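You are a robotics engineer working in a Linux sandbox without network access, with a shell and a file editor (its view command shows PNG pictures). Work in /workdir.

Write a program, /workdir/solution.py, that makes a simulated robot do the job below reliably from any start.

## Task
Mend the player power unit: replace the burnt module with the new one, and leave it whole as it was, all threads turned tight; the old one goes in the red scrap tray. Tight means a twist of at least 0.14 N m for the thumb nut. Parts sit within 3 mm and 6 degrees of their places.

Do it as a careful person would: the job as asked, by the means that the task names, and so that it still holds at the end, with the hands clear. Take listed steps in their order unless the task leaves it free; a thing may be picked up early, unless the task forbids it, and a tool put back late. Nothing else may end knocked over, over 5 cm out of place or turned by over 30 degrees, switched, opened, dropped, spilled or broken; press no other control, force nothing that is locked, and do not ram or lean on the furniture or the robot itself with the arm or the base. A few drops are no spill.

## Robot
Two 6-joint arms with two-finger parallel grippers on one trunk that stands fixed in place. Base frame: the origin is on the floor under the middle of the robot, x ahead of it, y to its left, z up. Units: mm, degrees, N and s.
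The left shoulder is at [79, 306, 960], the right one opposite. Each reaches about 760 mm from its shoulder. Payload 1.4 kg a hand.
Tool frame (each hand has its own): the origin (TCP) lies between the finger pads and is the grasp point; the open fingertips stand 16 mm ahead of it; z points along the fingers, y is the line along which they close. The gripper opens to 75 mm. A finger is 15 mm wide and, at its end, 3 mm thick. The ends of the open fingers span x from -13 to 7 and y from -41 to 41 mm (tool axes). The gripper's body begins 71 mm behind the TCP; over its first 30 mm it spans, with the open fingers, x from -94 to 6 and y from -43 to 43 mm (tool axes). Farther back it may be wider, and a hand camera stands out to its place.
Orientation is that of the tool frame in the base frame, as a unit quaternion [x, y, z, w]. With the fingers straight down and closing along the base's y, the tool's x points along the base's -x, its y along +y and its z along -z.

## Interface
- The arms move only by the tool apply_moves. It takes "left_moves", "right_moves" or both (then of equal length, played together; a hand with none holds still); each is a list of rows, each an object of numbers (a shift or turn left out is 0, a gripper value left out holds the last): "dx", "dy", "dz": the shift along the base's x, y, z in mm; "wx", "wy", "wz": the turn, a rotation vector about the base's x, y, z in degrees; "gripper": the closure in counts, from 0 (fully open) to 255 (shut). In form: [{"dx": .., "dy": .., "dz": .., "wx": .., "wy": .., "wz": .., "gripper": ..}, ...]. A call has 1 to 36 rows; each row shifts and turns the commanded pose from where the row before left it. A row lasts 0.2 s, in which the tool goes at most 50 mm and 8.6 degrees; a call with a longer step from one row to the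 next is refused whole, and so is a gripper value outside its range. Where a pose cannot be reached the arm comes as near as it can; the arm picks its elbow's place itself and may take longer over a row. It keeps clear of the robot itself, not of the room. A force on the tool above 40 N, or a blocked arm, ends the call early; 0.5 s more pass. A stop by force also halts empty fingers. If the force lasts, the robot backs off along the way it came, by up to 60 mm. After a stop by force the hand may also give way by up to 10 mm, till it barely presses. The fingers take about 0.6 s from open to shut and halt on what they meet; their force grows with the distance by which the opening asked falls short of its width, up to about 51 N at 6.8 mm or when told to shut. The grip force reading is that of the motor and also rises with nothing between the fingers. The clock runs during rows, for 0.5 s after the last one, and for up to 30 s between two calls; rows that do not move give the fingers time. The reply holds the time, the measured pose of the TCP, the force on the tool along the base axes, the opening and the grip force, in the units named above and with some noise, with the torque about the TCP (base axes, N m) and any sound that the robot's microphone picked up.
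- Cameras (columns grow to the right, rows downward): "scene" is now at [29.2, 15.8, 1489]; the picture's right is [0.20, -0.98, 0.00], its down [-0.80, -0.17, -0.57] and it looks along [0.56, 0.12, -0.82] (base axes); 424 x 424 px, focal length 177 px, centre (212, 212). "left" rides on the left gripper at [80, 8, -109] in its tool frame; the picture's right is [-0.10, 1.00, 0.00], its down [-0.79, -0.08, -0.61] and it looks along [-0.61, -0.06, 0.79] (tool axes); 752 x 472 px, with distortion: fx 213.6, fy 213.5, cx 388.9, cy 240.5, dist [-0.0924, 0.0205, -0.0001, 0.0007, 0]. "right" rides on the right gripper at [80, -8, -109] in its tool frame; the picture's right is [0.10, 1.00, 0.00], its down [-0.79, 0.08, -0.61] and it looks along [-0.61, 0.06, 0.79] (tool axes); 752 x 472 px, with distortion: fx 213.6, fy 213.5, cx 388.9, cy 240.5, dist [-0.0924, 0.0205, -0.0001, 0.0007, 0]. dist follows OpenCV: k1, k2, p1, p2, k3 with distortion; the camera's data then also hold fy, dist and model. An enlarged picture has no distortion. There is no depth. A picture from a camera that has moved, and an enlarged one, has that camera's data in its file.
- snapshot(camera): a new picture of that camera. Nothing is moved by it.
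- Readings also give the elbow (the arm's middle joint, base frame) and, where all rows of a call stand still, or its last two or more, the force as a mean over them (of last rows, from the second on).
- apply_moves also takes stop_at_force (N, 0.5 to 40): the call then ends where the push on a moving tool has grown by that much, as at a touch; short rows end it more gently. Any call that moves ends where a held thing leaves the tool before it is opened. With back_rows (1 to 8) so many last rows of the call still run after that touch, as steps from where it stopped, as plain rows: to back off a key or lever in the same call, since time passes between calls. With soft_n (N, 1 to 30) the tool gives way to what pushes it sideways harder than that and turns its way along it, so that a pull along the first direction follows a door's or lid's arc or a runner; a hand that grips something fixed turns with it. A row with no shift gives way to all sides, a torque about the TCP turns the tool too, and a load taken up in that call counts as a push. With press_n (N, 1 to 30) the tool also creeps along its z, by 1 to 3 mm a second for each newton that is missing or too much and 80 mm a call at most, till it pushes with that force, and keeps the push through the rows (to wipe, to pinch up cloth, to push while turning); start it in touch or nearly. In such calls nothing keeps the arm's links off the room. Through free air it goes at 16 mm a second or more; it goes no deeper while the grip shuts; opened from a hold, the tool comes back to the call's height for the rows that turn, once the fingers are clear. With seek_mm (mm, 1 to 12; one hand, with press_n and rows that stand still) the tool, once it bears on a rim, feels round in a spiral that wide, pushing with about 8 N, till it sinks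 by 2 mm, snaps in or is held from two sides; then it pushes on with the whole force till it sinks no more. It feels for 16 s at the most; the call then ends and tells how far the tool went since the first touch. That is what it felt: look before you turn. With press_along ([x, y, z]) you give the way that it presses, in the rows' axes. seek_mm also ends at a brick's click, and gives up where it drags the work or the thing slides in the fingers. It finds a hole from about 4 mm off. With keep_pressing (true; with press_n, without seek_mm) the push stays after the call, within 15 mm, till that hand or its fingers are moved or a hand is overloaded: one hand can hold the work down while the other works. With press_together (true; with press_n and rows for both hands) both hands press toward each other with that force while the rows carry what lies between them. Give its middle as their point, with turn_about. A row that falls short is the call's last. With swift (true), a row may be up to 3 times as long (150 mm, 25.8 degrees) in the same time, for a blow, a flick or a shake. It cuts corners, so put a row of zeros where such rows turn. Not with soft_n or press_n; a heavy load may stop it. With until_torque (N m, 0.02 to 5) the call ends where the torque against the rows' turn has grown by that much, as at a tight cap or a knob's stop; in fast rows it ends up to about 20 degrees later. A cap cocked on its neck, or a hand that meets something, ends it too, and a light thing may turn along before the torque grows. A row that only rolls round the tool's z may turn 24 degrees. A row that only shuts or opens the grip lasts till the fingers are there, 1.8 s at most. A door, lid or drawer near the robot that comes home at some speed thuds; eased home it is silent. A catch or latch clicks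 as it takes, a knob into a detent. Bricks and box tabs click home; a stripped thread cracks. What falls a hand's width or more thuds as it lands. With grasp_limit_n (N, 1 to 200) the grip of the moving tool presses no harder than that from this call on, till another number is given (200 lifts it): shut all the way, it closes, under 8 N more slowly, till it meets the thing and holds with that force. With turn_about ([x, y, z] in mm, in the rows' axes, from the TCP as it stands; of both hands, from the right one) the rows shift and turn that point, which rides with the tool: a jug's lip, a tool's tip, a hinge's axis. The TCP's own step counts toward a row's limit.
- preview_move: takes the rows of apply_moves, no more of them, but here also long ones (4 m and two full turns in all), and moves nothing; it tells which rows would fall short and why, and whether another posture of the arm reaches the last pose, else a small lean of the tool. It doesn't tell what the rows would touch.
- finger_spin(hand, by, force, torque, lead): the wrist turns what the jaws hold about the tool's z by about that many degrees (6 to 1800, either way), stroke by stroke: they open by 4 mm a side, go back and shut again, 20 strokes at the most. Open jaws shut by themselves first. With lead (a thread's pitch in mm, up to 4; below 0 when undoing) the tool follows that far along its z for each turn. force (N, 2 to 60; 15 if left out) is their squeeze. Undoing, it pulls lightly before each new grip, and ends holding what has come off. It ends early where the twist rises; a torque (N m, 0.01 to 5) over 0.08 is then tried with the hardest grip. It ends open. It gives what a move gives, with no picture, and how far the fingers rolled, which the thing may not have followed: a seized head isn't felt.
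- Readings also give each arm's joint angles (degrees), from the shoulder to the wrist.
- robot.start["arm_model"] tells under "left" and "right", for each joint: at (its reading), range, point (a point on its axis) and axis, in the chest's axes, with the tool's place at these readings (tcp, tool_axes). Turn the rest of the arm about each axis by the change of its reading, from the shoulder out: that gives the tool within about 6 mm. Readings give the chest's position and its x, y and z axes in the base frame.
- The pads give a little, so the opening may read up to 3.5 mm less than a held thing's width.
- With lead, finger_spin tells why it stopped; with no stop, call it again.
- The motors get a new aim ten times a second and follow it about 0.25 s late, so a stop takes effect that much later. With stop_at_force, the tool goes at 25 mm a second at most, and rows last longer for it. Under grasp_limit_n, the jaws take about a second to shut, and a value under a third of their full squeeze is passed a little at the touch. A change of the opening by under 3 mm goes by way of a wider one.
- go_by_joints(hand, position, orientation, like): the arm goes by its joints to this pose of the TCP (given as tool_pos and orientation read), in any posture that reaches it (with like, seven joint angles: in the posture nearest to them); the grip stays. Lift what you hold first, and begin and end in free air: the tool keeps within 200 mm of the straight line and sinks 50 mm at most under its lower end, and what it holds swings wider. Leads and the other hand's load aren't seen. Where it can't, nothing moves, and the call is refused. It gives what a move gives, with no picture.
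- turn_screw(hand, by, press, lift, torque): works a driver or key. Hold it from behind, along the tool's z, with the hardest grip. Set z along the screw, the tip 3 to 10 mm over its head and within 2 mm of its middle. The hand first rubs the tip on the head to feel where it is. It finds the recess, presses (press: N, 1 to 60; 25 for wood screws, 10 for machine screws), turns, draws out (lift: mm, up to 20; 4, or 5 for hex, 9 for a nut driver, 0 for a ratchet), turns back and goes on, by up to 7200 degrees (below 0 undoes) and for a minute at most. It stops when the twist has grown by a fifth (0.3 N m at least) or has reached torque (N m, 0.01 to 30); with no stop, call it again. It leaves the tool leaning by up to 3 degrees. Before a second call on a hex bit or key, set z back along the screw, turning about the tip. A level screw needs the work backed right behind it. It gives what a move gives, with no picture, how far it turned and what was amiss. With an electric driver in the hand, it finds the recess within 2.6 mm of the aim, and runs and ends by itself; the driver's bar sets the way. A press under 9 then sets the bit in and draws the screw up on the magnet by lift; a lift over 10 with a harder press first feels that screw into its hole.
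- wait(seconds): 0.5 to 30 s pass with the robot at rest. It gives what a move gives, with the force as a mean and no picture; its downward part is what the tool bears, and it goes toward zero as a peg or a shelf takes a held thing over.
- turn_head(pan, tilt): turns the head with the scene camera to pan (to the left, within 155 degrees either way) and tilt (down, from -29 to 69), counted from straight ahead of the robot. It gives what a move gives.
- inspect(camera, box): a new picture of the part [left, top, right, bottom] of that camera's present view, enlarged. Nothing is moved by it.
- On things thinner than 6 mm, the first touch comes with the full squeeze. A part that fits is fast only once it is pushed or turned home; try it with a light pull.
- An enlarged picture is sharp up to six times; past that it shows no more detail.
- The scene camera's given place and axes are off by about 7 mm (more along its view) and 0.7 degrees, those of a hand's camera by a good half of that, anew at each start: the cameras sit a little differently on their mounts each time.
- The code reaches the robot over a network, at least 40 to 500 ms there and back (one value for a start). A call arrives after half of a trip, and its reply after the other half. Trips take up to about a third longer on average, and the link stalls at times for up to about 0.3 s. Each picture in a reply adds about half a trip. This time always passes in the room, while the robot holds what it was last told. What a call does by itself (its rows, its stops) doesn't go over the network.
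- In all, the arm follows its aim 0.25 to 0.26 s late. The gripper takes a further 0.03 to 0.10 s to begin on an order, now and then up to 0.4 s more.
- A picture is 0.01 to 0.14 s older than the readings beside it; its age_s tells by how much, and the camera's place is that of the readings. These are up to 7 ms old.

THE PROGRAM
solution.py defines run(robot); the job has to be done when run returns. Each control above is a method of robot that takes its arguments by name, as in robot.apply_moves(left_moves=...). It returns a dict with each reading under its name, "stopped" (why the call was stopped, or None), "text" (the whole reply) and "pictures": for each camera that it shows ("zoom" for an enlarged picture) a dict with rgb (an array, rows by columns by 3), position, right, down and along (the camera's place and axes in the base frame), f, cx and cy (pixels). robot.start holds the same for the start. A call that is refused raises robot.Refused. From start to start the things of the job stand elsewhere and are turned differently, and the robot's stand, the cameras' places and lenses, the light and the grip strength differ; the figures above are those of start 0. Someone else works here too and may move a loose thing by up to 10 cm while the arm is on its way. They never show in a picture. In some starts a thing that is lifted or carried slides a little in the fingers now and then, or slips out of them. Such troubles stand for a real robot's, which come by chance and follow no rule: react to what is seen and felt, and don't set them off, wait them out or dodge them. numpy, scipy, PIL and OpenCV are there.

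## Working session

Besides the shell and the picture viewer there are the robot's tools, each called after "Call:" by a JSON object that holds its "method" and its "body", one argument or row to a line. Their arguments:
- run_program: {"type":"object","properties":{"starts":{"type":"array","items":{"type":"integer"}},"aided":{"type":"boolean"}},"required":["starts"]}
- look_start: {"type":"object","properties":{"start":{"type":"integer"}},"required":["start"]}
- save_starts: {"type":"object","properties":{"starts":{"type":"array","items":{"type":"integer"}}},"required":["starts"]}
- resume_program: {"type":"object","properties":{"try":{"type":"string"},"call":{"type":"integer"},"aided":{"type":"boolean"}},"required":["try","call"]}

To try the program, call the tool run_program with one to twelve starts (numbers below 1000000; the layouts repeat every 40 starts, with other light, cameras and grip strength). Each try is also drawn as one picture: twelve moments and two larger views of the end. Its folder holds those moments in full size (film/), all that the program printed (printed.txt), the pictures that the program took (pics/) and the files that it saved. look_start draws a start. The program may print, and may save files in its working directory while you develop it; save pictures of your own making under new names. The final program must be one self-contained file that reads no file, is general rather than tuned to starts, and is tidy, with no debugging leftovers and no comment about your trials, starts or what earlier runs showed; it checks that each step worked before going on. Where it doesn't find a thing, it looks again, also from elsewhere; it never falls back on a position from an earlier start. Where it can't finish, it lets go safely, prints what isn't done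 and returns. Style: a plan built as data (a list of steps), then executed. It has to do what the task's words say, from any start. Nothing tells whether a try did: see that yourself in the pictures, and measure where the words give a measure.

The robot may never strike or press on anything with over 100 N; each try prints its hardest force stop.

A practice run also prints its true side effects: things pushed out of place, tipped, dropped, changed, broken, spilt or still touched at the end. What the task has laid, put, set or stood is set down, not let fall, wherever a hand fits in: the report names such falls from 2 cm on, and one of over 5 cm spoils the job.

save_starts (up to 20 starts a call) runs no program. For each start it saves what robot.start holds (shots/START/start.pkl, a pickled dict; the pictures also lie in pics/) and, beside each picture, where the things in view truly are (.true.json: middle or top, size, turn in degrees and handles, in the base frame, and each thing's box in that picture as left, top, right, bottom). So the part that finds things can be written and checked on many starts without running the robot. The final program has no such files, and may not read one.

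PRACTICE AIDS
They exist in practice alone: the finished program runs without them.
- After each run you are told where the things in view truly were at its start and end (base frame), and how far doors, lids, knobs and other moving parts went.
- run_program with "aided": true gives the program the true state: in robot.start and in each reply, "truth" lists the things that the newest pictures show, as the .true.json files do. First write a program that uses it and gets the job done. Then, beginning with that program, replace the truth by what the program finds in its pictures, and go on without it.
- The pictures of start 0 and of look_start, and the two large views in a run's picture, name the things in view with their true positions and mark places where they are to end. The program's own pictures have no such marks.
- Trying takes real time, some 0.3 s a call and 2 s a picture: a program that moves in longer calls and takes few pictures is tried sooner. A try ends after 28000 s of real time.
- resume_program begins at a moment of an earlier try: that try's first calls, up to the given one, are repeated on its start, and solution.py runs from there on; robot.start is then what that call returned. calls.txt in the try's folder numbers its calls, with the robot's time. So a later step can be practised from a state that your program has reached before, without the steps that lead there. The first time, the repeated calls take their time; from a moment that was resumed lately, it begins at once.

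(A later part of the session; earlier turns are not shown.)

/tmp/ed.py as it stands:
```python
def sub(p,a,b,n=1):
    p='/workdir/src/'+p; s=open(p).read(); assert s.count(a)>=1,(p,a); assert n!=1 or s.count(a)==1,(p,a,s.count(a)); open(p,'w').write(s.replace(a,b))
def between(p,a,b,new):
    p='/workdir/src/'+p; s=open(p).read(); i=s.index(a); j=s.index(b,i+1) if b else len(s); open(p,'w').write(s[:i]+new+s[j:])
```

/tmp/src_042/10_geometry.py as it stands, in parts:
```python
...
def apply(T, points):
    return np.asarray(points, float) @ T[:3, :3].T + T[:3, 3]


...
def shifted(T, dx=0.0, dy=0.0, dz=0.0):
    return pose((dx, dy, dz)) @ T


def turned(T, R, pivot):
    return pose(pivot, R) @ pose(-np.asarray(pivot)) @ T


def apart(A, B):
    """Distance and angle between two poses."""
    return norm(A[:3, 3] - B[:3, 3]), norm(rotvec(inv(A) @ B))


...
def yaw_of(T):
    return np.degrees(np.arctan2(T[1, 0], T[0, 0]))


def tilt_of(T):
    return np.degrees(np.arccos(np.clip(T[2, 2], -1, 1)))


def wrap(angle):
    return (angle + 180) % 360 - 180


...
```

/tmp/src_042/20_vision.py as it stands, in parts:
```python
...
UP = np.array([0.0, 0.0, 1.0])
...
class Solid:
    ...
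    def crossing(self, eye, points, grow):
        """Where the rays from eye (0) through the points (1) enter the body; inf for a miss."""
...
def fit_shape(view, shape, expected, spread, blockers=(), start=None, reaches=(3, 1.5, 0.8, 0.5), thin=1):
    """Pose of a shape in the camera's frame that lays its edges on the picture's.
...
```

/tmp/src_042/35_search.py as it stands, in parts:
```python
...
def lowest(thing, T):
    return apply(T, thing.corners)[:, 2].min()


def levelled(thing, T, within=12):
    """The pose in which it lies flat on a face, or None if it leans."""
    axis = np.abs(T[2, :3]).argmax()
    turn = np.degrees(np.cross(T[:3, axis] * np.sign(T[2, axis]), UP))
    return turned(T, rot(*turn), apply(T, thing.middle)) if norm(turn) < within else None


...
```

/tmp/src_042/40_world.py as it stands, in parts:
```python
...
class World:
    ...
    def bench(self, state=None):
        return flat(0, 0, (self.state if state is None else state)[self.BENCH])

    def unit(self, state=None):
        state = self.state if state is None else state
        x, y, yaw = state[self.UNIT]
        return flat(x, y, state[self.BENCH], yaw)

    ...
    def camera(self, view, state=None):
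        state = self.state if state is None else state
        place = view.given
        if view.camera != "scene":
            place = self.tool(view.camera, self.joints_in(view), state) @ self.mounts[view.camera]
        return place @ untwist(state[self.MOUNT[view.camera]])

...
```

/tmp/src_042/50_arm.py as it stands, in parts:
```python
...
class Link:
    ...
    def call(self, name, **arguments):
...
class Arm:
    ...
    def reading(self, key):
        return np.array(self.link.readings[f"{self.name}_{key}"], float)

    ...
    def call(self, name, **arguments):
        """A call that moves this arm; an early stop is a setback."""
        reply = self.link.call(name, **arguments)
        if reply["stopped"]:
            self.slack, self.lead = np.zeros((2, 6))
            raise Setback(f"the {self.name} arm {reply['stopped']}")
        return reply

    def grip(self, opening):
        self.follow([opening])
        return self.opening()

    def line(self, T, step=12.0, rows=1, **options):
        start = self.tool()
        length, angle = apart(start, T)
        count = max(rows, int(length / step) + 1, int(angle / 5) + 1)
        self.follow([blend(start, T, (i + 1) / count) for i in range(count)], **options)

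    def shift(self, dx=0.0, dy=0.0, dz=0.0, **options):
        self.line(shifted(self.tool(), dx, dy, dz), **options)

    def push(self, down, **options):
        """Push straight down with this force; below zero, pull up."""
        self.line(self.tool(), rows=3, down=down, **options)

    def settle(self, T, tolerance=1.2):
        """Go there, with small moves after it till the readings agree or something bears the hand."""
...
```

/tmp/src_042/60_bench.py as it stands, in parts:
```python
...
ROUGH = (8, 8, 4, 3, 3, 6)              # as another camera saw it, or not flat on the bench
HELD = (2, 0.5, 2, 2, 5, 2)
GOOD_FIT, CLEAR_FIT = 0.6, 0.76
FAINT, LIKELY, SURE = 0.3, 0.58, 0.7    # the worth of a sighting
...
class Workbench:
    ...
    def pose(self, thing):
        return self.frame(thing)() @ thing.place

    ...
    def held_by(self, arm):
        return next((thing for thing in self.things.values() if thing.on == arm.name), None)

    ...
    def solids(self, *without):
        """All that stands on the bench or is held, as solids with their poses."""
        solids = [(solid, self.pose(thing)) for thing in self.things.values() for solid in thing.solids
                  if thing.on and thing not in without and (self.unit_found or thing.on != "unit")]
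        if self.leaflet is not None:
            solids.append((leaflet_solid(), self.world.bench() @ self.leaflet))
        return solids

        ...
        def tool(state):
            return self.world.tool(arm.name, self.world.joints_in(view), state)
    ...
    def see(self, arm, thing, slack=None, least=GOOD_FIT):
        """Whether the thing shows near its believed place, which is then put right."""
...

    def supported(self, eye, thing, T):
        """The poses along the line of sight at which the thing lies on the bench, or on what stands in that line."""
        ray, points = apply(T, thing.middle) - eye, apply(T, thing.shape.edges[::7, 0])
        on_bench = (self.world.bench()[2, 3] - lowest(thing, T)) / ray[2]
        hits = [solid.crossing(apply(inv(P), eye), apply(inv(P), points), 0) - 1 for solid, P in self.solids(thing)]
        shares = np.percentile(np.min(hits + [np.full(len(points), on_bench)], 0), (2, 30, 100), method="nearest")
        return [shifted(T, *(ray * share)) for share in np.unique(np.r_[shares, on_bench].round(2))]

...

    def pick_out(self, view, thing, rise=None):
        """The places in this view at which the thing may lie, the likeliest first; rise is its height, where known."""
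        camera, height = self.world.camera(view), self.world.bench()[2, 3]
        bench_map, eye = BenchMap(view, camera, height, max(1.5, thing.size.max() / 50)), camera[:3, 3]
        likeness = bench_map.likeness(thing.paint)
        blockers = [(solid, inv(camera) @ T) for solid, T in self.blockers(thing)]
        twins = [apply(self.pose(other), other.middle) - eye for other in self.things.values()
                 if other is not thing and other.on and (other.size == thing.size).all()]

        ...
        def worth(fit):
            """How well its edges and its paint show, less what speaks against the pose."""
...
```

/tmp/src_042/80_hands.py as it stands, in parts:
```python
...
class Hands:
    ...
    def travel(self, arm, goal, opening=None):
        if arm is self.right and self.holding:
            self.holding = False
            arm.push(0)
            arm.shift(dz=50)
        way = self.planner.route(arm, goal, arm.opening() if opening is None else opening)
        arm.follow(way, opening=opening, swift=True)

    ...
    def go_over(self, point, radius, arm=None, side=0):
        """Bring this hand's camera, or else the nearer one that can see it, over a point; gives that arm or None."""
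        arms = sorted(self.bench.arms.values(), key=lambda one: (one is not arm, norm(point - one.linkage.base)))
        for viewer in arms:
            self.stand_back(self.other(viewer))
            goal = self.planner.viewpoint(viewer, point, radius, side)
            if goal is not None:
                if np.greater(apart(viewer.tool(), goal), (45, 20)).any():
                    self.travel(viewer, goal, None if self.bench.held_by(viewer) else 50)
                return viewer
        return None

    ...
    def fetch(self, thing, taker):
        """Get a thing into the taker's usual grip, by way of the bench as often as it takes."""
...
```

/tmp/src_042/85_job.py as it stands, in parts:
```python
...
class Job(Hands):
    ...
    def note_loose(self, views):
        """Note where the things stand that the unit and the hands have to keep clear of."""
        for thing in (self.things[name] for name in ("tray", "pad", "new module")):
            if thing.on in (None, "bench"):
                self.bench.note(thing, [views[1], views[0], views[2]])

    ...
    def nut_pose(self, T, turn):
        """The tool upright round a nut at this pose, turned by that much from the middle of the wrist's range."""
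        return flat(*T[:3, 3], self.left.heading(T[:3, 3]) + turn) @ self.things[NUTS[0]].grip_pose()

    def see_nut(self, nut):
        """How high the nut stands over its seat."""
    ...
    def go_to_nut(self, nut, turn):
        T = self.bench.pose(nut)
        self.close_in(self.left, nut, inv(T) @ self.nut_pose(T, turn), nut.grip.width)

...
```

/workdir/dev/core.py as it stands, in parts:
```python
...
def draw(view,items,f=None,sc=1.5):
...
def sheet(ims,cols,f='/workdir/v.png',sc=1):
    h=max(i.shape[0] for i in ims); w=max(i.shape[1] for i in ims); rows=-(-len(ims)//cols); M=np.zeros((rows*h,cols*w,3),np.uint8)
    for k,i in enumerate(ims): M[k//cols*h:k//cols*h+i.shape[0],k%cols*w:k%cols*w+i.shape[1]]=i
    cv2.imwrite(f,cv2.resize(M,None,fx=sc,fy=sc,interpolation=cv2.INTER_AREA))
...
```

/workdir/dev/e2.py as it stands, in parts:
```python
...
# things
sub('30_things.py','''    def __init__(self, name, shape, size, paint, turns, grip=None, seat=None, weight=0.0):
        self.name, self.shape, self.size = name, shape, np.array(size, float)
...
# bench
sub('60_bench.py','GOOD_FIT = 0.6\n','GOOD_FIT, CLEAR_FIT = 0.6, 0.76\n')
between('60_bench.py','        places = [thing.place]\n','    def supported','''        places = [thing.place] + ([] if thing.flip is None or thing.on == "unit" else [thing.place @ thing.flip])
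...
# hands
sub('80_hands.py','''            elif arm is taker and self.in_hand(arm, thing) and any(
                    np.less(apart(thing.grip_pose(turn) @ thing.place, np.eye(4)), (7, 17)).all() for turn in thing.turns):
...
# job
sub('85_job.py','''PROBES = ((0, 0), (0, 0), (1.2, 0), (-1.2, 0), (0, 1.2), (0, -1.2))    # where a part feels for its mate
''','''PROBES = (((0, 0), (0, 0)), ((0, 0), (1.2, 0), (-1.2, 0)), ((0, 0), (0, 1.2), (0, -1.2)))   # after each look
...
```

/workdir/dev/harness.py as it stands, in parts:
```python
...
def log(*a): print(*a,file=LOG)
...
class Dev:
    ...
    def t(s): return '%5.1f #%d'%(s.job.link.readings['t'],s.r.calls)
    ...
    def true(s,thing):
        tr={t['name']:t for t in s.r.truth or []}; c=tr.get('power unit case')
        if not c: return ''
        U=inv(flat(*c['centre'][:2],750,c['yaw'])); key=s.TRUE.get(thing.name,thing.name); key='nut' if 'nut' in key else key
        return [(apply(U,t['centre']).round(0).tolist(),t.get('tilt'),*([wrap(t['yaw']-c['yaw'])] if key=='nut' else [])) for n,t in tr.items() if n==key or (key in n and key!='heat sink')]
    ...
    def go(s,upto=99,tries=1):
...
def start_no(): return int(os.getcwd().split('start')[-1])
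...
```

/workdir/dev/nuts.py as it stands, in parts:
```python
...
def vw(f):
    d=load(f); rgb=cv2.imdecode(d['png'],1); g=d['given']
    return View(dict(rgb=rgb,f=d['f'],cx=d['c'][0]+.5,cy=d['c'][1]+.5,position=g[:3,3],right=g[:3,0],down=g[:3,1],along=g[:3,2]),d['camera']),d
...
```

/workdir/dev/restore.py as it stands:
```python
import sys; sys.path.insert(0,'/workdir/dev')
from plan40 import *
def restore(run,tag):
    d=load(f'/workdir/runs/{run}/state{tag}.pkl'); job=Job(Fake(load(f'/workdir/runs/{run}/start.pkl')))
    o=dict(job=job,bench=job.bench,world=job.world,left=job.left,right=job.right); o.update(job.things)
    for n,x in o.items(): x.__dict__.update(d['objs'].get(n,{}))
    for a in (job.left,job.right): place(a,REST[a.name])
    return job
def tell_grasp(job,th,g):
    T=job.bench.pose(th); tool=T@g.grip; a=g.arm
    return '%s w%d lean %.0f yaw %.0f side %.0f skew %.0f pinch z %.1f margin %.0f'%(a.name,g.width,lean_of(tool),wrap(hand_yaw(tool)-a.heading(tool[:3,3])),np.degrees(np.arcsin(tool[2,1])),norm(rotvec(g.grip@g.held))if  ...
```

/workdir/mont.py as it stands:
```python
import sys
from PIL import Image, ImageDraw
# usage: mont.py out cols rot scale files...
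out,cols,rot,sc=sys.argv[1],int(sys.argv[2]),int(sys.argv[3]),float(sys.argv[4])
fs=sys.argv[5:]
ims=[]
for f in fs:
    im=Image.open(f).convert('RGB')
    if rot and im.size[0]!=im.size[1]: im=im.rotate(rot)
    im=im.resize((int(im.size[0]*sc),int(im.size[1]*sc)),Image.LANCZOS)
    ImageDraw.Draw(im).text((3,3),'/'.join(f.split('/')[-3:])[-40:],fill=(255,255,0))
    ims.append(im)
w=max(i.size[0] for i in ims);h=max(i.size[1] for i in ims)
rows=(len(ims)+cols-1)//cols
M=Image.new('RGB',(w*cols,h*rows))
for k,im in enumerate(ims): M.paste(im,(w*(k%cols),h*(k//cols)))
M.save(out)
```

View /workdir/v.png

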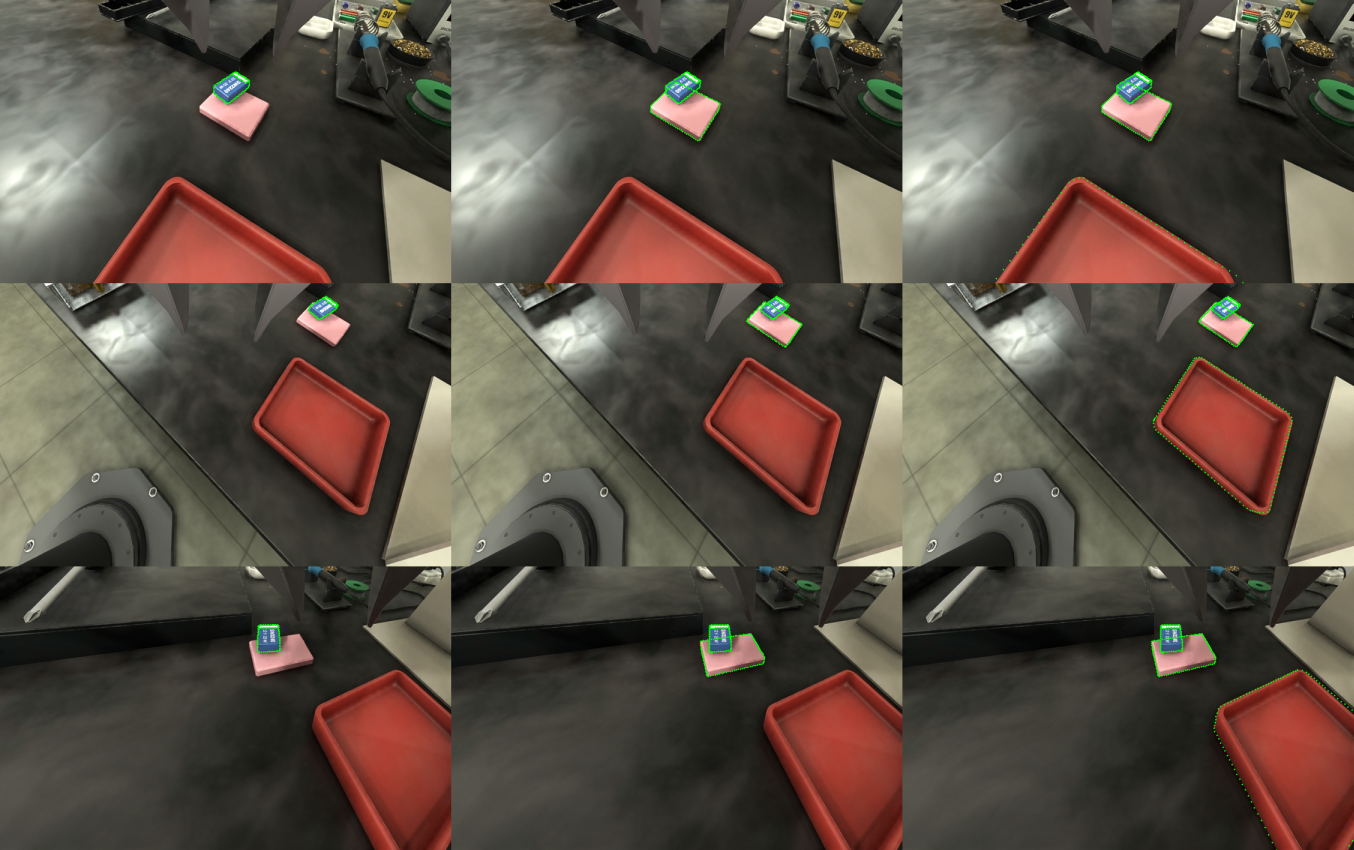

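```bash
cd /workdir && sed -n '/def crossing/,/^$/p' src/20_vision.py && cat > /tmp/e4.py <<'E'
import sys; sys.path.insert(0,'/workdir/dev')
from ed import *
sub('60_bench.py','''HELD = (2''','''FLAT = (8, 8, 1, 1, 1, 6)
HELD = (2''')
between('60_bench.py','    def supported(','    def pick_out(','''    def take_bearings(self, arm):
        """Put the hand's camera right by the big flat things that it has in view."""
        for thing in (self.things[name] for name in LANDMARKS if self.things[name].on):
            *across, depth = apply(inv(arm.tool() @ self.world.mounts[arm.name]) @ self.pose(thing), thing.middle)
            if depth < 350 and (np.abs(across) < np.multiply(depth, (1.3, 0.9))).all():
                self.see(arm, thing, FLAT, least=SURE)

    def met(self, eye, points, *without):
        """For each line from the eye to a point, the share of its length at which it first meets a solid."""
        return np.min([solid.crossing(apply(inv(P), eye), apply(inv(P), points), 0) for solid, P in self.solids(*without)]
                      + [np.full(len(points), np.inf)], 0)

    def supported(self, eye, thing, T):
        """The poses along the line of sight at which the thing lies on the bench, or on what stands in that line."""
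        ray, on_bench = apply(T, thing.middle) - eye, self.world.bench()[2, 3] - lowest(thing, T)
        rises = np.maximum((self.met(eye, apply(T, thing.shape.edges[::7, 0]), thing) - 1) * ray[2], on_bench) - on_bench
        rises = np.unique((np.r_[0, np.percentile(rises, (0, 70, 98), method="nearest")] / 2).round()) * 2
        return [shifted(T, *(ray * (on_bench + rise) / ray[2])) for rise in rises]

    def rested(self, eye, thing, T, within=12):
        """The nearest pose, as seen from there, in which the thing lies flat on something; T itself if it leans."""
        def doubt(rest):
            under = np.r_[apply(rest, thing.middle)[:2], self.world.bench()[2, 3]]
            ground = under[2] + 100 * max(0, 1 - self.met(under + 100 * UP, under[None], thing)[0])
            return abs(rest[2, 3] - T[2, 3]) + min(8, abs(lowest(thing, rest) - ground))
        lying = levelled(thing, T, within)
        return T if lying is None else min(self.supported(eye, thing, lying), key=doubt)

''')
sub('30_things.py','''STUDS =''','''LANDMARKS = ("tray", "pad")
STUDS =''')
sub('85_job.py','''for name in ("tray", "pad", "new module")):''','''for name in (*LANDMARKS, "new module")):''')
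sub('80_hands.py','''                    self.travel(viewer, goal, None if self.bench.held_by(viewer) else 50)
''','''                    self.travel(viewer, goal, None if self.bench.held_by(viewer) else 50)
                    self.bench.take_bearings(viewer)
''')
E
python3 /tmp/e4.py; grep -n "go_over" src/*.py | cut -c1-140
```

```text
    def crossing(self, eye, points, grow):
        """Where the rays from eye (0) through the points (1) enter the body; inf for a miss."""
        height = self.planes[:, :3] @ eye + self.planes[:, 3] - grow
        slope = (points - eye) @ self.planes[:, :3].T + 1e-9
        at = -height / slope
        enter = np.where(slope < 0, at, -np.inf).max(1)
        leave = np.where(slope > 0, at, np.inf).min(1)
        return np.where((enter < leave) & (leave > 0), enter, np.inf)

src/80_hands.py:43:    def go_over(self, point, radius, arm=None, side=0):
src/80_hands.py:60:            viewer = self.go_over(point, radius, arm, thing.sides[0])
src/80_hands.py:74:        viewer = self.go_over(top, thing.size.max() / 2, arm, thing.sides[0])
src/85_job.py:38:        arm = self.go_over(apply(self.world.unit(), (0, 0, 54)), 45, self.left)
```

```bash
cd /workdir && cat > solution.py <<'E'
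import sys; sys.path.insert(0,'/workdir/dev')
from harness import *
import core
def probe(job,d,name,bearing,angle):
    nut,arm=job.things[name],job.left
    job.go_to_nut(nut,STROKE/2); job.see_nut(nut); u0=job.world.unit()
    arm.settle(job.nut_pose(job.bench.pose(nut),STROKE/2),1); arm.grip(0); arm.push(bearing); start=arm.tool(); mz=lambda:float(arm.reading('ft_torque')[2])
    for turn in range(8,angle+1,8):
        arm.line(turned(start,rot(z=-turn),start[:3,3]),rows=2,down=bearing); a=mz(); b=[]; c=[]; e=[]
        for i in range(4): job.link.call('apply_moves',left_moves=[{}]); b.append(mz())
        for i in range(3): r=job.link.call('apply_moves',left_moves=[{}]*6); c.append(mz())
        for i in range(3): job.link.call('wait',seconds=1); e.append(mz())
        d.r.snapshot(camera='scene')
        log('PROBE',name,bearing,turn,a,b,c,e,d.true(nut),[t['yaw'] for t in d.r.truth if t['name']=='power unit case'])
    log(r['text'])
    arm.push(0); arm.grip(nut.grip.width+10); job.see_nut(nut)
    log('PROBE unit turned %.1f moved %.1f'%(wrap(yaw_of(job.world.unit())-yaw_of(u0)),apart(u0,job.world.unit())[0]),d.true(nut))
    arm.shift(dz=32)
def run(robot):
    d=Dev(robot); job=d.job
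    if start_no()!=53:
        job.get=lambda: job.fetch(job.things['new module'],job.left)
        core.PLAN[2:]=[('get',)]; core.ATTEMPTS=2; d.go(tries=2); return
    d.go(upto=2,tries=2)
    probe(job,d,'right nut',20,64); probe(job,d,'left nut',10,48)
E
```

```text
(no output)
```

Call:
{"method": "run_program", "body": {
  "starts": [53,73,72,55],
  "aided": true
}}

```text
start 53: the program ran to its end; ended at 281 s after 222 calls; force stops 0; side effects: none; picture: runs/044_start53/film.png
truly, at the start (base frame, mm): power unit case middle [537.0, 145.0, 780.0], turned -116.0 degrees; vented cover middle [537.0, 145.0, 793.0], turned -116.0 degrees; new module middle [569.0, -106.0, 757.0], turned 78.0 degrees; thumb nut middle [571.0, 215.0, 809.0], turned -116.0 degrees; thumb nut middle [503.0, 75.0, 809.0], turned -116.0 degrees; red scrap tray top [490.0, -75.0, 754.0], turned -90.0 degrees; scrap tray middle [490.0, -75.0, 760.0], turned -90.0 degrees; parts pad middle [615.0, -55.0, 754.0], turned -90.0 degrees; power unit leaflet middle [539.0, -375.0, 883.0], turned -90.0 degrees
truly, at the end (base frame, mm): power unit case middle [458.0, 223.0, 780.0], turned -95.0 degrees; vented cover middle [458.0, 223.0, 793.0], turned -95.0 degrees; new module middle [569.0, -106.0, 757.0], turned 78.0 degrees; thumb nut middle [464.0, 301.0, 809.0], turned -130.0 degrees; thumb nut middle [451.0, 145.0, 809.0], turned -150.0 degrees; red scrap tray top [490.0, -75.0, 754.0], turned -90.0 degrees; power unit leaflet middle [539.0, -375.0, 883.0], turned -90.0 degrees; player front panel middle [822.0, 172.0, 789.0], turned -5.0 degrees; scrap tray middle [490.0, -75.0, 760.0], turned -90.0 degrees; parts pad middle [615.0, -55.0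, 754.0], turned -90.0 degrees; large cross screwdriver middle [774.0, 126.0, 795.0], turned -178.0 degrees; player top cover middle [837.0, 80.0, 765.0], turned -95.0 degrees
reached step 2  43.4 #24

start 73: the program ran to its end; ended at 163 s after 65 calls; force stops 0; side effects: pu module is still touched; picture: runs/044_start73/film.png
truly, at the start (base frame, mm): power unit case middle [530.0, 52.0, 780.0], turned -75.0 degrees; vented cover middle [530.0, 52.0, 793.0], turned -75.0 degrees; new module middle [624.0, -123.0, 766.0], turned 164.0 degrees; thumb nut middle [510.0, 128.0, 809.0], turned -75.0 degrees; red scrap tray top [490.0, -175.0, 754.0], turned -90.0 degrees; scrap tray middle [490.0, -175.0, 760.0], turned -90.0 degrees; parts pad middle [613.0, -133.0, 754.0], turned -96.0 degrees; power unit leaflet middle [516.0, -466.0, 883.0], turned -94.0 degrees
truly, at the end (base frame, mm): power unit case middle [461.0, 221.0, 780.0], turned -96.0 degrees; vented cover middle [461.0, 221.0, 793.0], turned -96.0 degrees; new module middle [477.0, 57.0, 769.0], turned -116.0 degrees; thumb nut middle [470.0, 299.0, 809.0], turned -96.0 degrees; thumb nut middle [453.0, 144.0, 809.0], turned -96.0 degrees; red scrap tray top [490.0, -175.0, 754.0], turned -90.0 degrees; parts pad middle [613.0, -132.0, 754.0], turned -96.0 degrees; scrap tray middle [490.0, -175.0, 760.0], turned -90.0 degrees; player front panel middle [822.0, 72.0, 789.0], turned -5.0 degrees; large cross screwdriver middle [774.0, 26.0, 795.0], turned -178.0 degrees; power unit leaflet middle [516.0, -466.0, 883.0], turned -94.0 degrees; player top cover middle [837.0, -20.0, 765.0], turned -95.0 degrees; steel rule middle [861.0, 178.0, 751.0], turned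 -172.0 degrees; soldering iron middle [767.0, -255.0, 789.0], turned 0.0 degrees; white vape middle [885.0, -52.0, 791.0], turned -76.0 degrees; iron stand middle [779.0, -255.0, 779.0], turned -90.0 degrees
truly, parts that move: tweezers leg turns from 0 (shut) to 4 (open) degrees: -0 at the start, -0 to -0 on the way, -0 at the end
reached step 3 160.8 #65

start 72: the program ran to its end; ended at 132 s after 45 calls; force stops 0; side effects: none; picture: runs/044_start72/film.png
truly, at the start (base frame, mm): power unit case middle [416.0, 130.0, 780.0], turned -98.0 degrees; heat sink middle [413.0, 150.0, 781.0], turned -98.0 degrees; vented cover middle [416.0, 130.0, 793.0], turned -98.0 degrees; new module middle [482.0, -110.0, 762.0], turned -131.0 degrees; thumb nut middle [428.0, 207.0, 809.0], turned -98.0 degrees; thumb nut middle [405.0, 52.0, 809.0], turned -98.0 degrees; red scrap tray top [376.0, -61.0, 754.0], turned -115.0 degrees; scrap tray middle [376.0, -61.0, 760.0], turned -115.0 degrees; parts pad middle [512.0, -87.0, 754.0], turned -117.0 degrees; power unit leaflet middle [431.0, -453.0, 883.0], turned -92.0 degrees
truly, at the end (base frame, mm): power unit case middle [415.0, 228.0, 780.0], turned -95.0 degrees; heat sink middle [411.0, 248.0, 781.0], turned -95.0 degrees; vented cover middle [415.0, 228.0, 793.0], turned -95.0 degrees; new module middle [482.0, -110.0, 762.0], turned -131.0 degrees; thumb nut middle [422.0, 305.0, 809.0], turned -95.0 degrees; thumb nut middle [407.0, 150.0, 809.0], turned -95.0 degrees; red scrap tray top [376.0, -61.0, 754.0], turned -115.0 degrees; parts pad middle [512.0, -87.0, 754.0], turned -117.0 degrees; scrap tray middle [376.0, -61.0, 760.0], turned -115.0 degrees; soldering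 iron middle [667.0, -255.0, 789.0], turned 0.0 degrees; iron stand middle [679.0, -255.0, 779.0], turned -90.0 degrees; solder reel middle [636.0, -328.0, 761.0], turned 0.0 degrees; player top cover middle [737.0, -20.0, 765.0], turned -95.0 degrees; power unit leaflet middle [431.0, -453.0, 883.0], turned -92.0 degrees; cleaning dish middle [750.0, -182.0, 760.0], turned -90.0 degrees; large cross screwdriver middle [674.0, 26.0, 795.0], turned -178.0 degrees
truly, parts that move: tweezers leg turns from 0 (shut) to 4 (open) degrees: -0 at the start, -0 to -0 on the way, -0 at the end; meter dial turns from 0 (shut) to 180 (open) degrees: 90 at the start, 90 to 90 on the way, 90 at the end
get: the new module does not show where it lay
get: the new module does not show where it lay

start 55: the program ran to its end; ended at 208 s after 73 calls; force stops 0; side effects: pu module is still touched; picture: runs/044_start55/film.png
truly, at the start (base frame, mm): power unit case middle [485.0, 339.0, 780.0], turned -112.0 degrees; vented cover middle [485.0, 339.0, 793.0], turned -112.0 degrees; new module middle [497.0, -53.0, 763.0], turned -28.0 degrees; thumb nut middle [514.0, 411.0, 809.0], turned -112.0 degrees; thumb nut middle [455.0, 267.0, 809.0], turned -112.0 degrees; red scrap tray top [443.0, 109.0, 754.0], turned 149.0 degrees; scrap tray middle [443.0, 109.0, 760.0], turned 149.0 degrees; parts pad middle [528.0, -51.0, 754.0], turned -92.0 degrees; power unit leaflet middle [489.0, -318.0, 883.0], turned -91.0 degrees
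truly, at the end (base frame, mm): power unit case middle [442.0, 309.0, 780.0], turned -94.0 degrees; vented cover middle [442.0, 309.0, 793.0], turned -94.0 degrees; new module middle [465.0, 454.0, 771.0], turned -70.0 degrees; thumb nut middle [448.0, 387.0, 809.0], turned -94.0 degrees; thumb nut middle [436.0, 231.0, 809.0], turned -94.0 degrees; red scrap tray top [443.0, 109.0, 754.0], turned 149.0 degrees; power unit leaflet middle [490.0, -318.0, 883.0], turned -92.0 degrees; desoldering pump middle [770.0, 628.0, 759.0], turned -34.0 degrees; tweezers leg middle [814.0, 459.0, 755.0], turned to -0.0 degrees (shut 0.0, open 4.0); scrap tray middle [443.0, 109.0, 760.0], turned 149.0 degrees; steel tweezers middle [803.0, 458.0, 751.0], turned -173.0 degrees; steel rule middle [811.0, 328.0, 751.0], turned -172.0 degrees; player front panel middle [772.0, 222.0, 789.0], turned -5.0 degrees; red test probe middle [846.0, 404.0, 755.0], turned -155.0 degrees; red lead plug middle [827.0, 292.0, 791.0], turned -113.0 degrees; black test probe middle [852.0, 385.0, 755.0], turned -155.0 degrees
truly, parts that move: tweezers leg turns from 0 (shut) to 4 (open) degrees: -0 at the start, -0 to -0 on the way, -0 at the end; meter dial turns from 0 (shut) to 180 (open) degrees: 90 at the start, 90 to 90 on the way, 90 at the end; temperature dial turns from -125 (shut) to 125 (open) degrees: -125 at the start, -125 to -125 on the way, -125 at the end
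reached step 3 205.9 #73
```

```bash
cd /workdir; grep -h PROBE runs/044_start53/log.txt | cut -c1-200; grep -h -B1 -A22 "PROBE left nut 10 48" runs/044_start53/log.txt | tail -22 | grep -v "^right\|^chest\|^head" | cut -c1-200;  awk '/===== 2/,0' runs/044_start72/log.txt | cut -c1-190 | head -50
```

```text
PROBE right nut 20 8 0.14 [0.04, 0.04, 0.07, 0.02] [0.06, 0.06, 0.02] [0.03, 0.06, 0.02] [([78.0, 1.0, 59.0], 0, -8.0)] [-96.0]
PROBE right nut 20 16 0.13 [0.09, 0.08, 0.07, 0.06] [0.03, 0.07, 0.05] [0.06, 0.07, 0.08] [([78.0, 1.0, 59.0], 0, -16.0)] [-96.0]
PROBE right nut 20 24 0.26 [0.12, 0.12, 0.15, 0.11] [0.09, 0.08, 0.1] [0.09, 0.08, 0.07] [([78.0, 0.0, 59.0], 0, -24.0)] [-96.0]
PROBE right nut 20 32 0.2 [0.14, 0.12, 0.13, 0.13] [0.09, 0.11, 0.1] [0.08, 0.12, 0.08] [([78.0, 0.0, 59.0], 0, -31.0)] [-96.0]
PROBE right nut 20 40 0.3 [0.2, 0.2, 0.19, 0.18] [0.14, 0.11, 0.13] [0.11, 0.12, 0.12] [([78.0, 0.0, 59.0], 0, -38.0)] [-96.0]
PROBE right nut 20 48 0.48 [0.27, 0.25, 0.23, 0.21] [0.21, 0.16, 0.17] [0.18, 0.17, 0.15] [([78.0, 0.0, 59.0], 0, -45.0)] [-96.0]
PROBE right nut 20 56 0.4 [0.32, 0.29, 0.27, 0.26] [0.22, 0.15, 0.23] [0.18, 0.17, 0.18] [([78.0, 0.0, 59.0], 0, -51.0)] [-96.0]
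PROBE right nut 20 64 0.5 [0.42, 0.33, 0.32, 0.31] [0.26, 0.2, 0.2] [0.2, 0.22, 0.21] [([78.0, 0.0, 59.0], 0, -56.0)] [-96.0]
PROBE unit turned 0.9 moved 1.8 [([78.0, -1.0, 59.0], 0, -56.0)]
PROBE left nut 10 8 0.07 [0.07, 0.05, 0.01, 0.04] [0.04, 0.01, 0.0] [0.04, 0.05, 0.06] [([78.0, -1.0, 59.0], 0, -56.0)] [-94.0]
PROBE left nut 10 16 0.14 [0.07, 0.07, 0.1, 0.04] [0.07, 0.05, 0.05] [0.07, 0.04, 0.1] [([78.0, -1.0, 59.0], 0, -56.0)] [-94.0]
PROBE left nut 10 24 0.16 [0.12, 0.09, 0.06, 0.05] [0.08, 0.06, 0.07] [0.05, 0.07, 0.09] [([78.0, 1.0, 59.0], 0, -55.0)] [-95.0]
PROBE left nut 10 32 0.22 [0.15, 0.16, 0.1, 0.06] [0.05, 0.09, 0.08] [0.13, 0.1, 0.09] [([78.0, -0.0, 59.0], 0, -55.0)] [-95.0]
PROBE left nut 10 40 0.26 [0.17, 0.16, 0.16, 0.11] [0.13, 0.09, 0.12] [0.13, 0.08, 0.09] [([78.0, -0.0, 59.0], 0, -55.0)] [-95.0]
PROBE left nut 10 48 0.2 [0.21, 0.18, 0.15, 0.11] [0.12, 0.1, 0.08] [0.08, 0.06, 0.07] [([78.0, -0.0, 59.0], 0, -55.0)] [-95.0]
PROBE unit turned -0.3 moved 0.2 [([78.0, -0.0, 59.0], 0, -55.0)]
t: 271.3
left_tool_pos: [466.1, 303.3, 819.5]
left_orientation: [-0.503, 0.864, -0.022, 0.004]
left_contact_force: [-0.9, -0.7, 8.3]
left_mean force: [0.1, -0.22, 9.25]
left_ft_torque: [-0.09, 0.05, 0.08]
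left_opening: 20.5
left_gripper_force: 50.2
left_joint angles: [-6.4, 40.8, 0.0, 86.5, 51.2, 87.9, 54.1]
left_elbow: [251.1, 323.6, 1161.9]
left joints allow a turn about the tool's z of: [180.0, -60.0]
===== 2 ('get',)  46.2 #24 02:30:07 cpu 21
 50.8 #25 l travel<stand_back U [-184.8 -182.9  226.7] F [0.8, 0.1, 0.2] op 58.0   
 55.4 #26 r travel<go_over U [331.4 100.3  99.7] F [-3.1, -1.4, -0.6] op 50.1   
 55.4 #27 v011_tray r sc 1.00 n 132 d [-10.1   8.8  -3.1] [ 3.2  0.6 -0.7] 3.9s
 55.4 #28 v012_pad r sc 0.84 n 108 d [-0.9  5.1 -0.5] [ 0.6 -1.2 -0.9] 3.0s
 55.4 #29 v013_find_newmodule r ['0.86 [ 473. -110.  768.] y-130 t18'] 5.6s
 55.4 #30 v014_find_newmodule r ['0.94 [ 476. -108.  765.] y-133 t180'] 2.3s
 55.4 #31 v015_newmodule r sc 0.69 n 102 d [ 1.9  0.3 -3.1] [-0.5 -0.1 -0.9] 3.0s
 55.4 #31 v016_newmodule r sc 0.69 n 102 d [-1.9 -0.3 -3.1] [ 0.5  0.1 -0.9] 5.2s
      off new module on_seat [351.63 104.28  13.01] tilt 179.5 [([331.0, 96.0, 12.0], 26)]
 81.0 #32 r travel<stand_back U [ 599.9 -152.8  225. ] F [0.1, 0.8, -0.1] op 50.1   
 86.7 #33 l travel<close_in U [333.2  99.4  55.9] F [0.8, 0.4, -0.2] op 45.9   
 86.7 #34 v017_newmodule l sc 0.39 n 93 d [ 0.4 -5.1  5.1] [ 0.1 -1.6 -1.6] 4.0s
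 86.7 #34 v018_newmodule l sc 0.39 n 93 d [-0.4  5.1  5.1] [-0.1  1.6 -1.6] 3.2s
!!!!! get: the new module does not show where it lay
 94.2 #35 l withdraw<recover U [332.9  99.7  89. ] F [1.4, -0.2, -0.5] op 45.9   
 99.3 #36 l travel<stand_back U [-186.1 -184.   226.2] F [0.7, 0.6, 1.0] op 45.9   
103.9 #37 r travel<go_over U [329.2  99.4 100.7] F [-3.5, -1.5, -1.2] op 50.1   
103.9 #38 v019_tray r sc 0.98 n 130 d [-1.3 -1.1  0.2] [0.8 0.4 0.3] 2.2s
103.9 #39 v020_pad r sc 0.87 n 108 d [ 0.4 -0.  -0. ] [ 0.5 -0.9 -0.2] 3.3s
103.9 #40 v021_find_newmodule r ['0.80 [ 474. -110.  767.] y-131 t17'] 4.8s
103.9 #41 v022_find_newmodule r ['0.94 [ 476. -108.  765.] y46 t180'] 1.8s
103.9 #42 v023_newmodule r sc 0.66 n 102 d [-1.4 -0.1 -2.1] [ 0.4 -0.1 -1.4] 2.4s
103.9 #42 v024_newmodule r sc 0.66 n 102 d [ 1.4  0.1 -2.1] [-0.4  0.1 -1.4] 3.3s
      off new module on_seat [351.37 104.78  12.01] tilt 179.6 [([331.0, 96.0, 12.0], 26)]
126.0 #43 r travel<stand_back U [ 597.7 -153.3  225.3] F [-0.1, 0.1, 1.3] op 50.1   
131.9 #44 l travel<close_in U [331.8  99.6  55.6] F [0.1, 0.0, 0.5] op 45.9   
131.9 #45 v025_newmodule l sc 0.40 n 93 d [-1.2  3.8  4.7] [ 0.4  1.5 -1.1] 3.0s
131.9 #45 v026_newmodule l sc 0.40 n 93 d [ 1.2 -3.8  4.7] [-0.4 -1.6 -1.1] 4.5s
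!!!!! get: the new module does not show where it lay
```

```bash
cd /workdir && awk 'NR>=560 && NR<=690 {if($4!=p){printf "\n%s %s %s", $1,$2,$4; n=0}; n++; p=$4; printf "."}' runs/042_start53/calls.txt | tail -32; echo; ls runs/042_start53/film; ls runs/042_start53/pics | grep png | awk -F_ '$1>640 && $1<800' | tr '\n' ' '
```

```text
560 887.4 apply_moves...
563 890.0 inspect..
565 892.1 apply_moves.........
574 916.7 inspect..
576 918.4 apply_moves.......
583 936.7 inspect..
585 938.5 apply_moves.....................
606 964.6 inspect..
608 966.4 apply_moves........................
632 994.5 inspect..
634 996.3 apply_moves.....................
655 1022.0 inspect..
657 1023.8 apply_moves.....................
678 1049.4 inspect..
680 1051.2 apply_moves...........
00_0s.png
01_53s.png
02_108s.png
03_179s.png
04_291s.png
05_456s.png
06_704s.png
07_872s.png
08_1073s.png
09_1160s.png
10_1208s.png
11_1249s.png
658_zoom.png 659_zoom.png 685_zoom.png 686_zoom.png 709_zoom.png 710_zoom.png 732_zoom.png 733_zoom.png 798_zoom.png 799_zoom.png 
```

```bash
cd /workdir && python3 mont.py v.png 3 0 0.6 runs/044_start72/v0{13,14,15,17,21,22}_*.jpg
```

```text
(no output)
```

View /workdir/v.png

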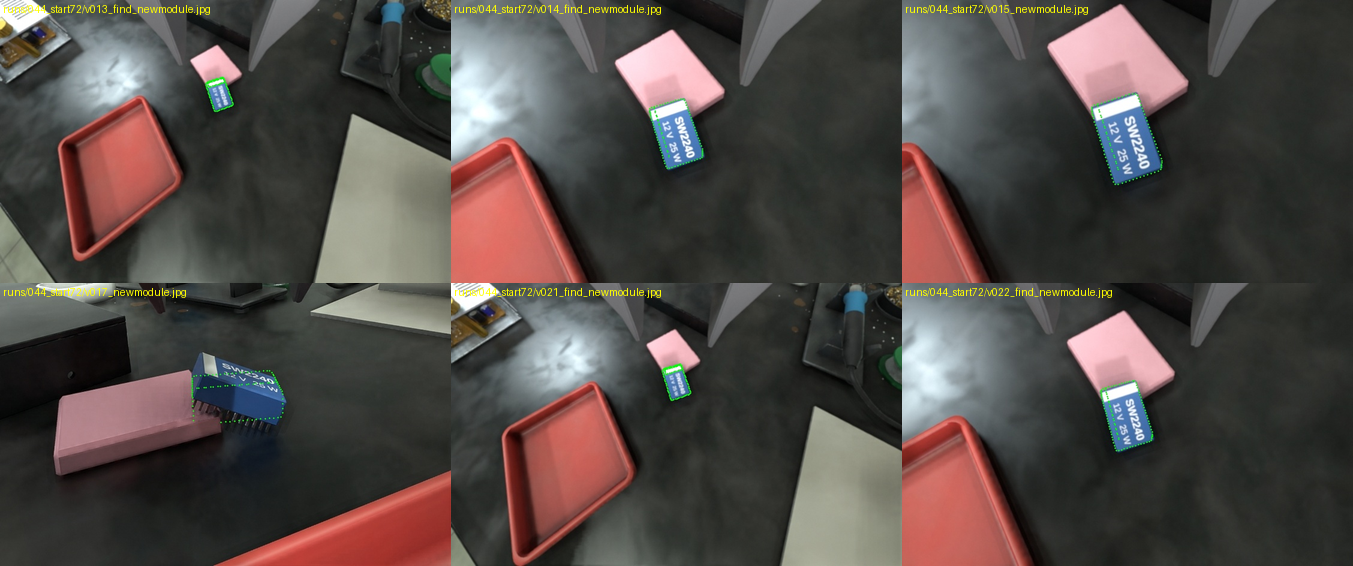

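```bash
cd /workdir/dev && cat > /tmp/t4.py <<'E'
import sys; sys.path.insert(0,'/workdir/dev')
from restore import *
from nuts import vw
import core
job=restore('044_start72','_fail'); w=job.world; b=job.bench; th=job.things['new module']; th.on=None
v,d=vw('/workdir/runs/044_start72/v022_find_newmodule.pkl'); C=d['C']; w.camera=lambda view,state=None:C
rec=core.recognise; ims=[]
def rec2(view,camera,thing,guesses,blockers,worth):
    seen={}
    def w2(f):
        x=worth(f); T=camera@f.pose; seen[id(f)]=(x+0.2*np.log(f.count+1),x,f.score,f.even,f.count,apply(T,th.middle).round(0),round(yaw_of(T)),round(tilt_of(T)),f); return x
    r=rec(view,camera,thing,guesses,blockers,w2)
    for s in sorted(seen.values(),key=lambda s:-s[0])[:9]: print('%.2f %.2f sc %.2f ev %.2f n %d'%s[:5],*s[5:8]); ims.append(draw(v,[(th.shape,s[8].pose)],sc=2)[280:620,600:940])
    for tilt in (20,26,32):
      T=pose(R=rot(z=-131)@rot(y=tilt)); T=shifted(T,*(np.array([479,-110,762])-apply(T,th.middle))); turn=np.kron(np.eye(2),T[:3,:3].T)
      f=fit_shape(view,th.shape,inv(C)@T,turn@np.diag(np.square([8,8,10,14,14,12]))@turn.T,blockers,reaches=(4,3,1.5,.8,.5)); w2(f); s=seen[id(f)]; print('true: %.2f %.2f sc %.2f ev %.2f n %d'%s[:5],*s[5:8]); ims.append(draw(v,[(th.shape,f.pose)],sc=2)[280:620,600:940])
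    return r
core.recognise=rec2
b.pick_out(v,th); sheet(ims,6,sc=0.66)
E
python3 /tmp/t4.py; cd ..; cp v.png v1.png; python3 mont.py v.png 3 180 0.6 runs/042_start53/pics/{685,686,709,732,733}_zoom.png runs/042_start53/film/08_1073s.png
```

```text
1.82 0.94 sc 0.96 ev 0.98 n 78 [ 474. -110.  773.] 46 168
1.78 0.90 sc 0.97 ev 0.98 n 78 [ 473. -110.  773.] 46 168
1.78 0.90 sc 0.97 ev 0.98 n 78 [ 473. -110.  773.] -134 168
1.72 0.78 sc 0.79 ev 0.82 n 108 [ 475. -109.  763.] 48 11
1.71 0.78 sc 0.83 ev 0.87 n 108 [ 474. -111.  769.] -135 13
1.65 0.71 sc 0.76 ev 0.81 n 108 [ 475. -110.  765.] 49 17
1.64 0.66 sc 0.72 ev 0.72 n 132 [ 474. -109.  766.] -131 37
1.63 0.71 sc 0.77 ev 0.80 n 102 [ 475. -110.  768.] 49 166
1.63 0.71 sc 0.77 ev 0.79 n 102 [ 475. -110.  768.] 49 166
true: 1.84 0.90 sc 0.97 ev 0.98 n 108 [ 475. -110.  766.] -131 18
true: 1.84 0.90 sc 0.97 ev 0.98 n 108 [ 475. -110.  766.] -131 18
true: 1.85 0.91 sc 0.98 ev 0.99 n 108 [ 475. -110.  766.] -131 19
```

View /workdir/v1.png

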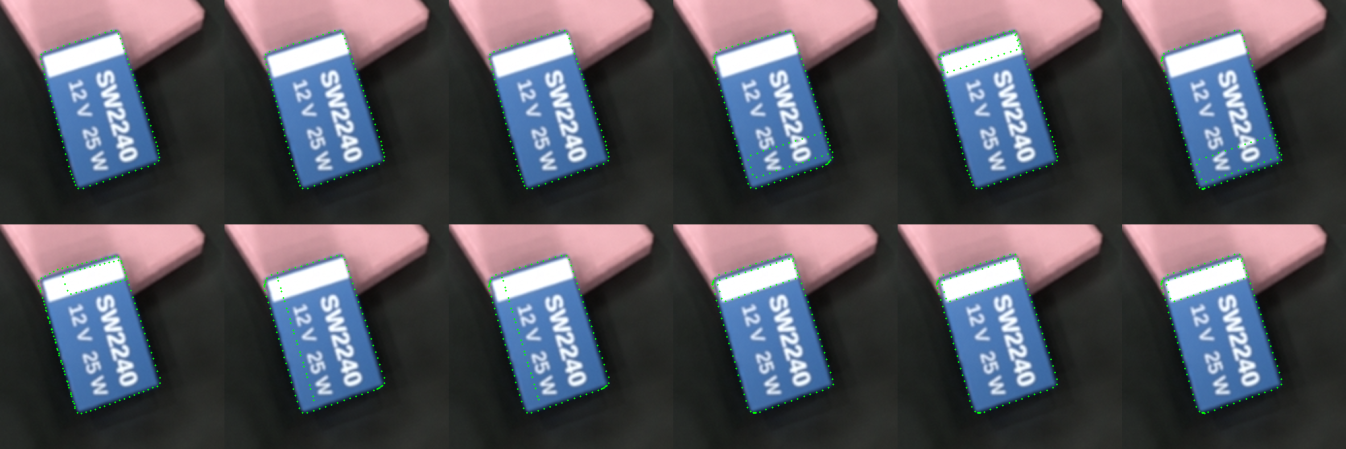

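View /workdir/v.png

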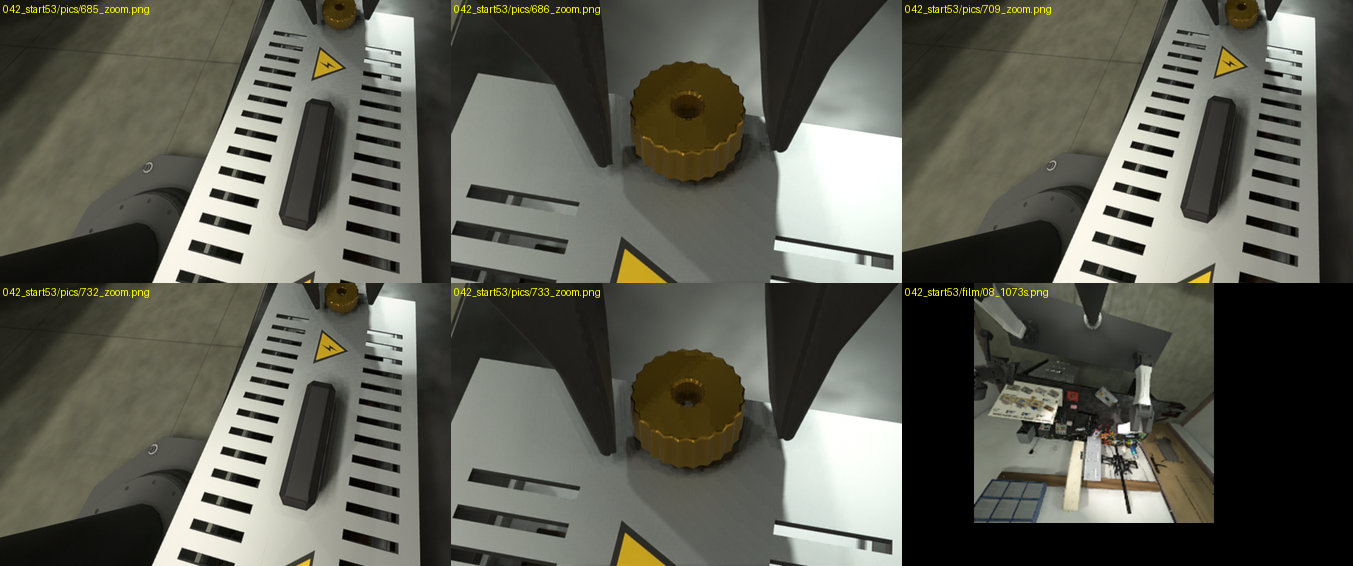

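```bash
cd /workdir && grep -E "^ *[0-9]+\.[0-9] #" runs/044_start53/log.txt | awk 'NR>32' | grep -E "op 2[01]" | awk 'NR%11==2' | cut -c1-130
```

```text
 57.1 #34 l push U [75.2 -1.8 56.8] F [1.1, 0.6, 18.4] op 20.5 lead -53.9  
 71.5 #45 l  U [75.7 -2.1 56.3] F [-1.2, 0.2, 19.8] op 20.5 lead -53.0  
 85.9 #57 l  U [76.1 -1.8 56.3] F [-0.3, 0.4, 19.2] op 20.3 lead -53.0  
100.2 #69 l  U [76.2 -1.9 56.1] F [0.1, -0.1, 19.5] op 20.4 lead -53.0  
114.6 #81 l  U [76.5 -1.9 55.8] F [-1.2, 0.6, 18.8] op 20.4 lead -52.3  
129.1 #93 l  U [76.5 -1.9 55.7] F [0.4, 0.5, 19.2] op 20.4 lead -52.0  
143.7 #105 l  U [76.5 -2.  55.4] F [0.6, -0.6, 18.7] op 20.4 lead -51.4  
158.3 #117 l  U [76.6 -2.1 55.2] F [0.6, -1.0, 17.6] op 20.4 lead -51.3  
173.1 #129 l  U [76.7 -2.4 55.3] F [-0.1, -0.5, 19.0] op 20.1 lead -51.1  
200.7 #154 l  U [-78.7  -1.5  58.2] F [-0.8, 0.6, 9.8] op 20.5 lead -25.4  
215.3 #166 l  U [-78.3  -1.4  58.4] F [-1.0, 0.5, 9.8] op 20.5 lead -25.1  
229.6 #178 l  U [-79.2  -0.8  58.3] F [-0.2, -0.3, 9.4] op 20.5 lead -25.3  
243.9 #190 l  U [-78.7  -0.8  58.2] F [-0.6, -0.3, 9.3] op 20.5 lead -25.0  
258.3 #202 l  U [-78.1  -0.6  58.1] F [-1.6, -0.6, 10.3] op 20.5 lead -24.6  
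272.9 #214 l  U [-78.2  -0.3  58. ] F [0.3, -0.6, 9.1] op 20.5 lead -24.5  
```

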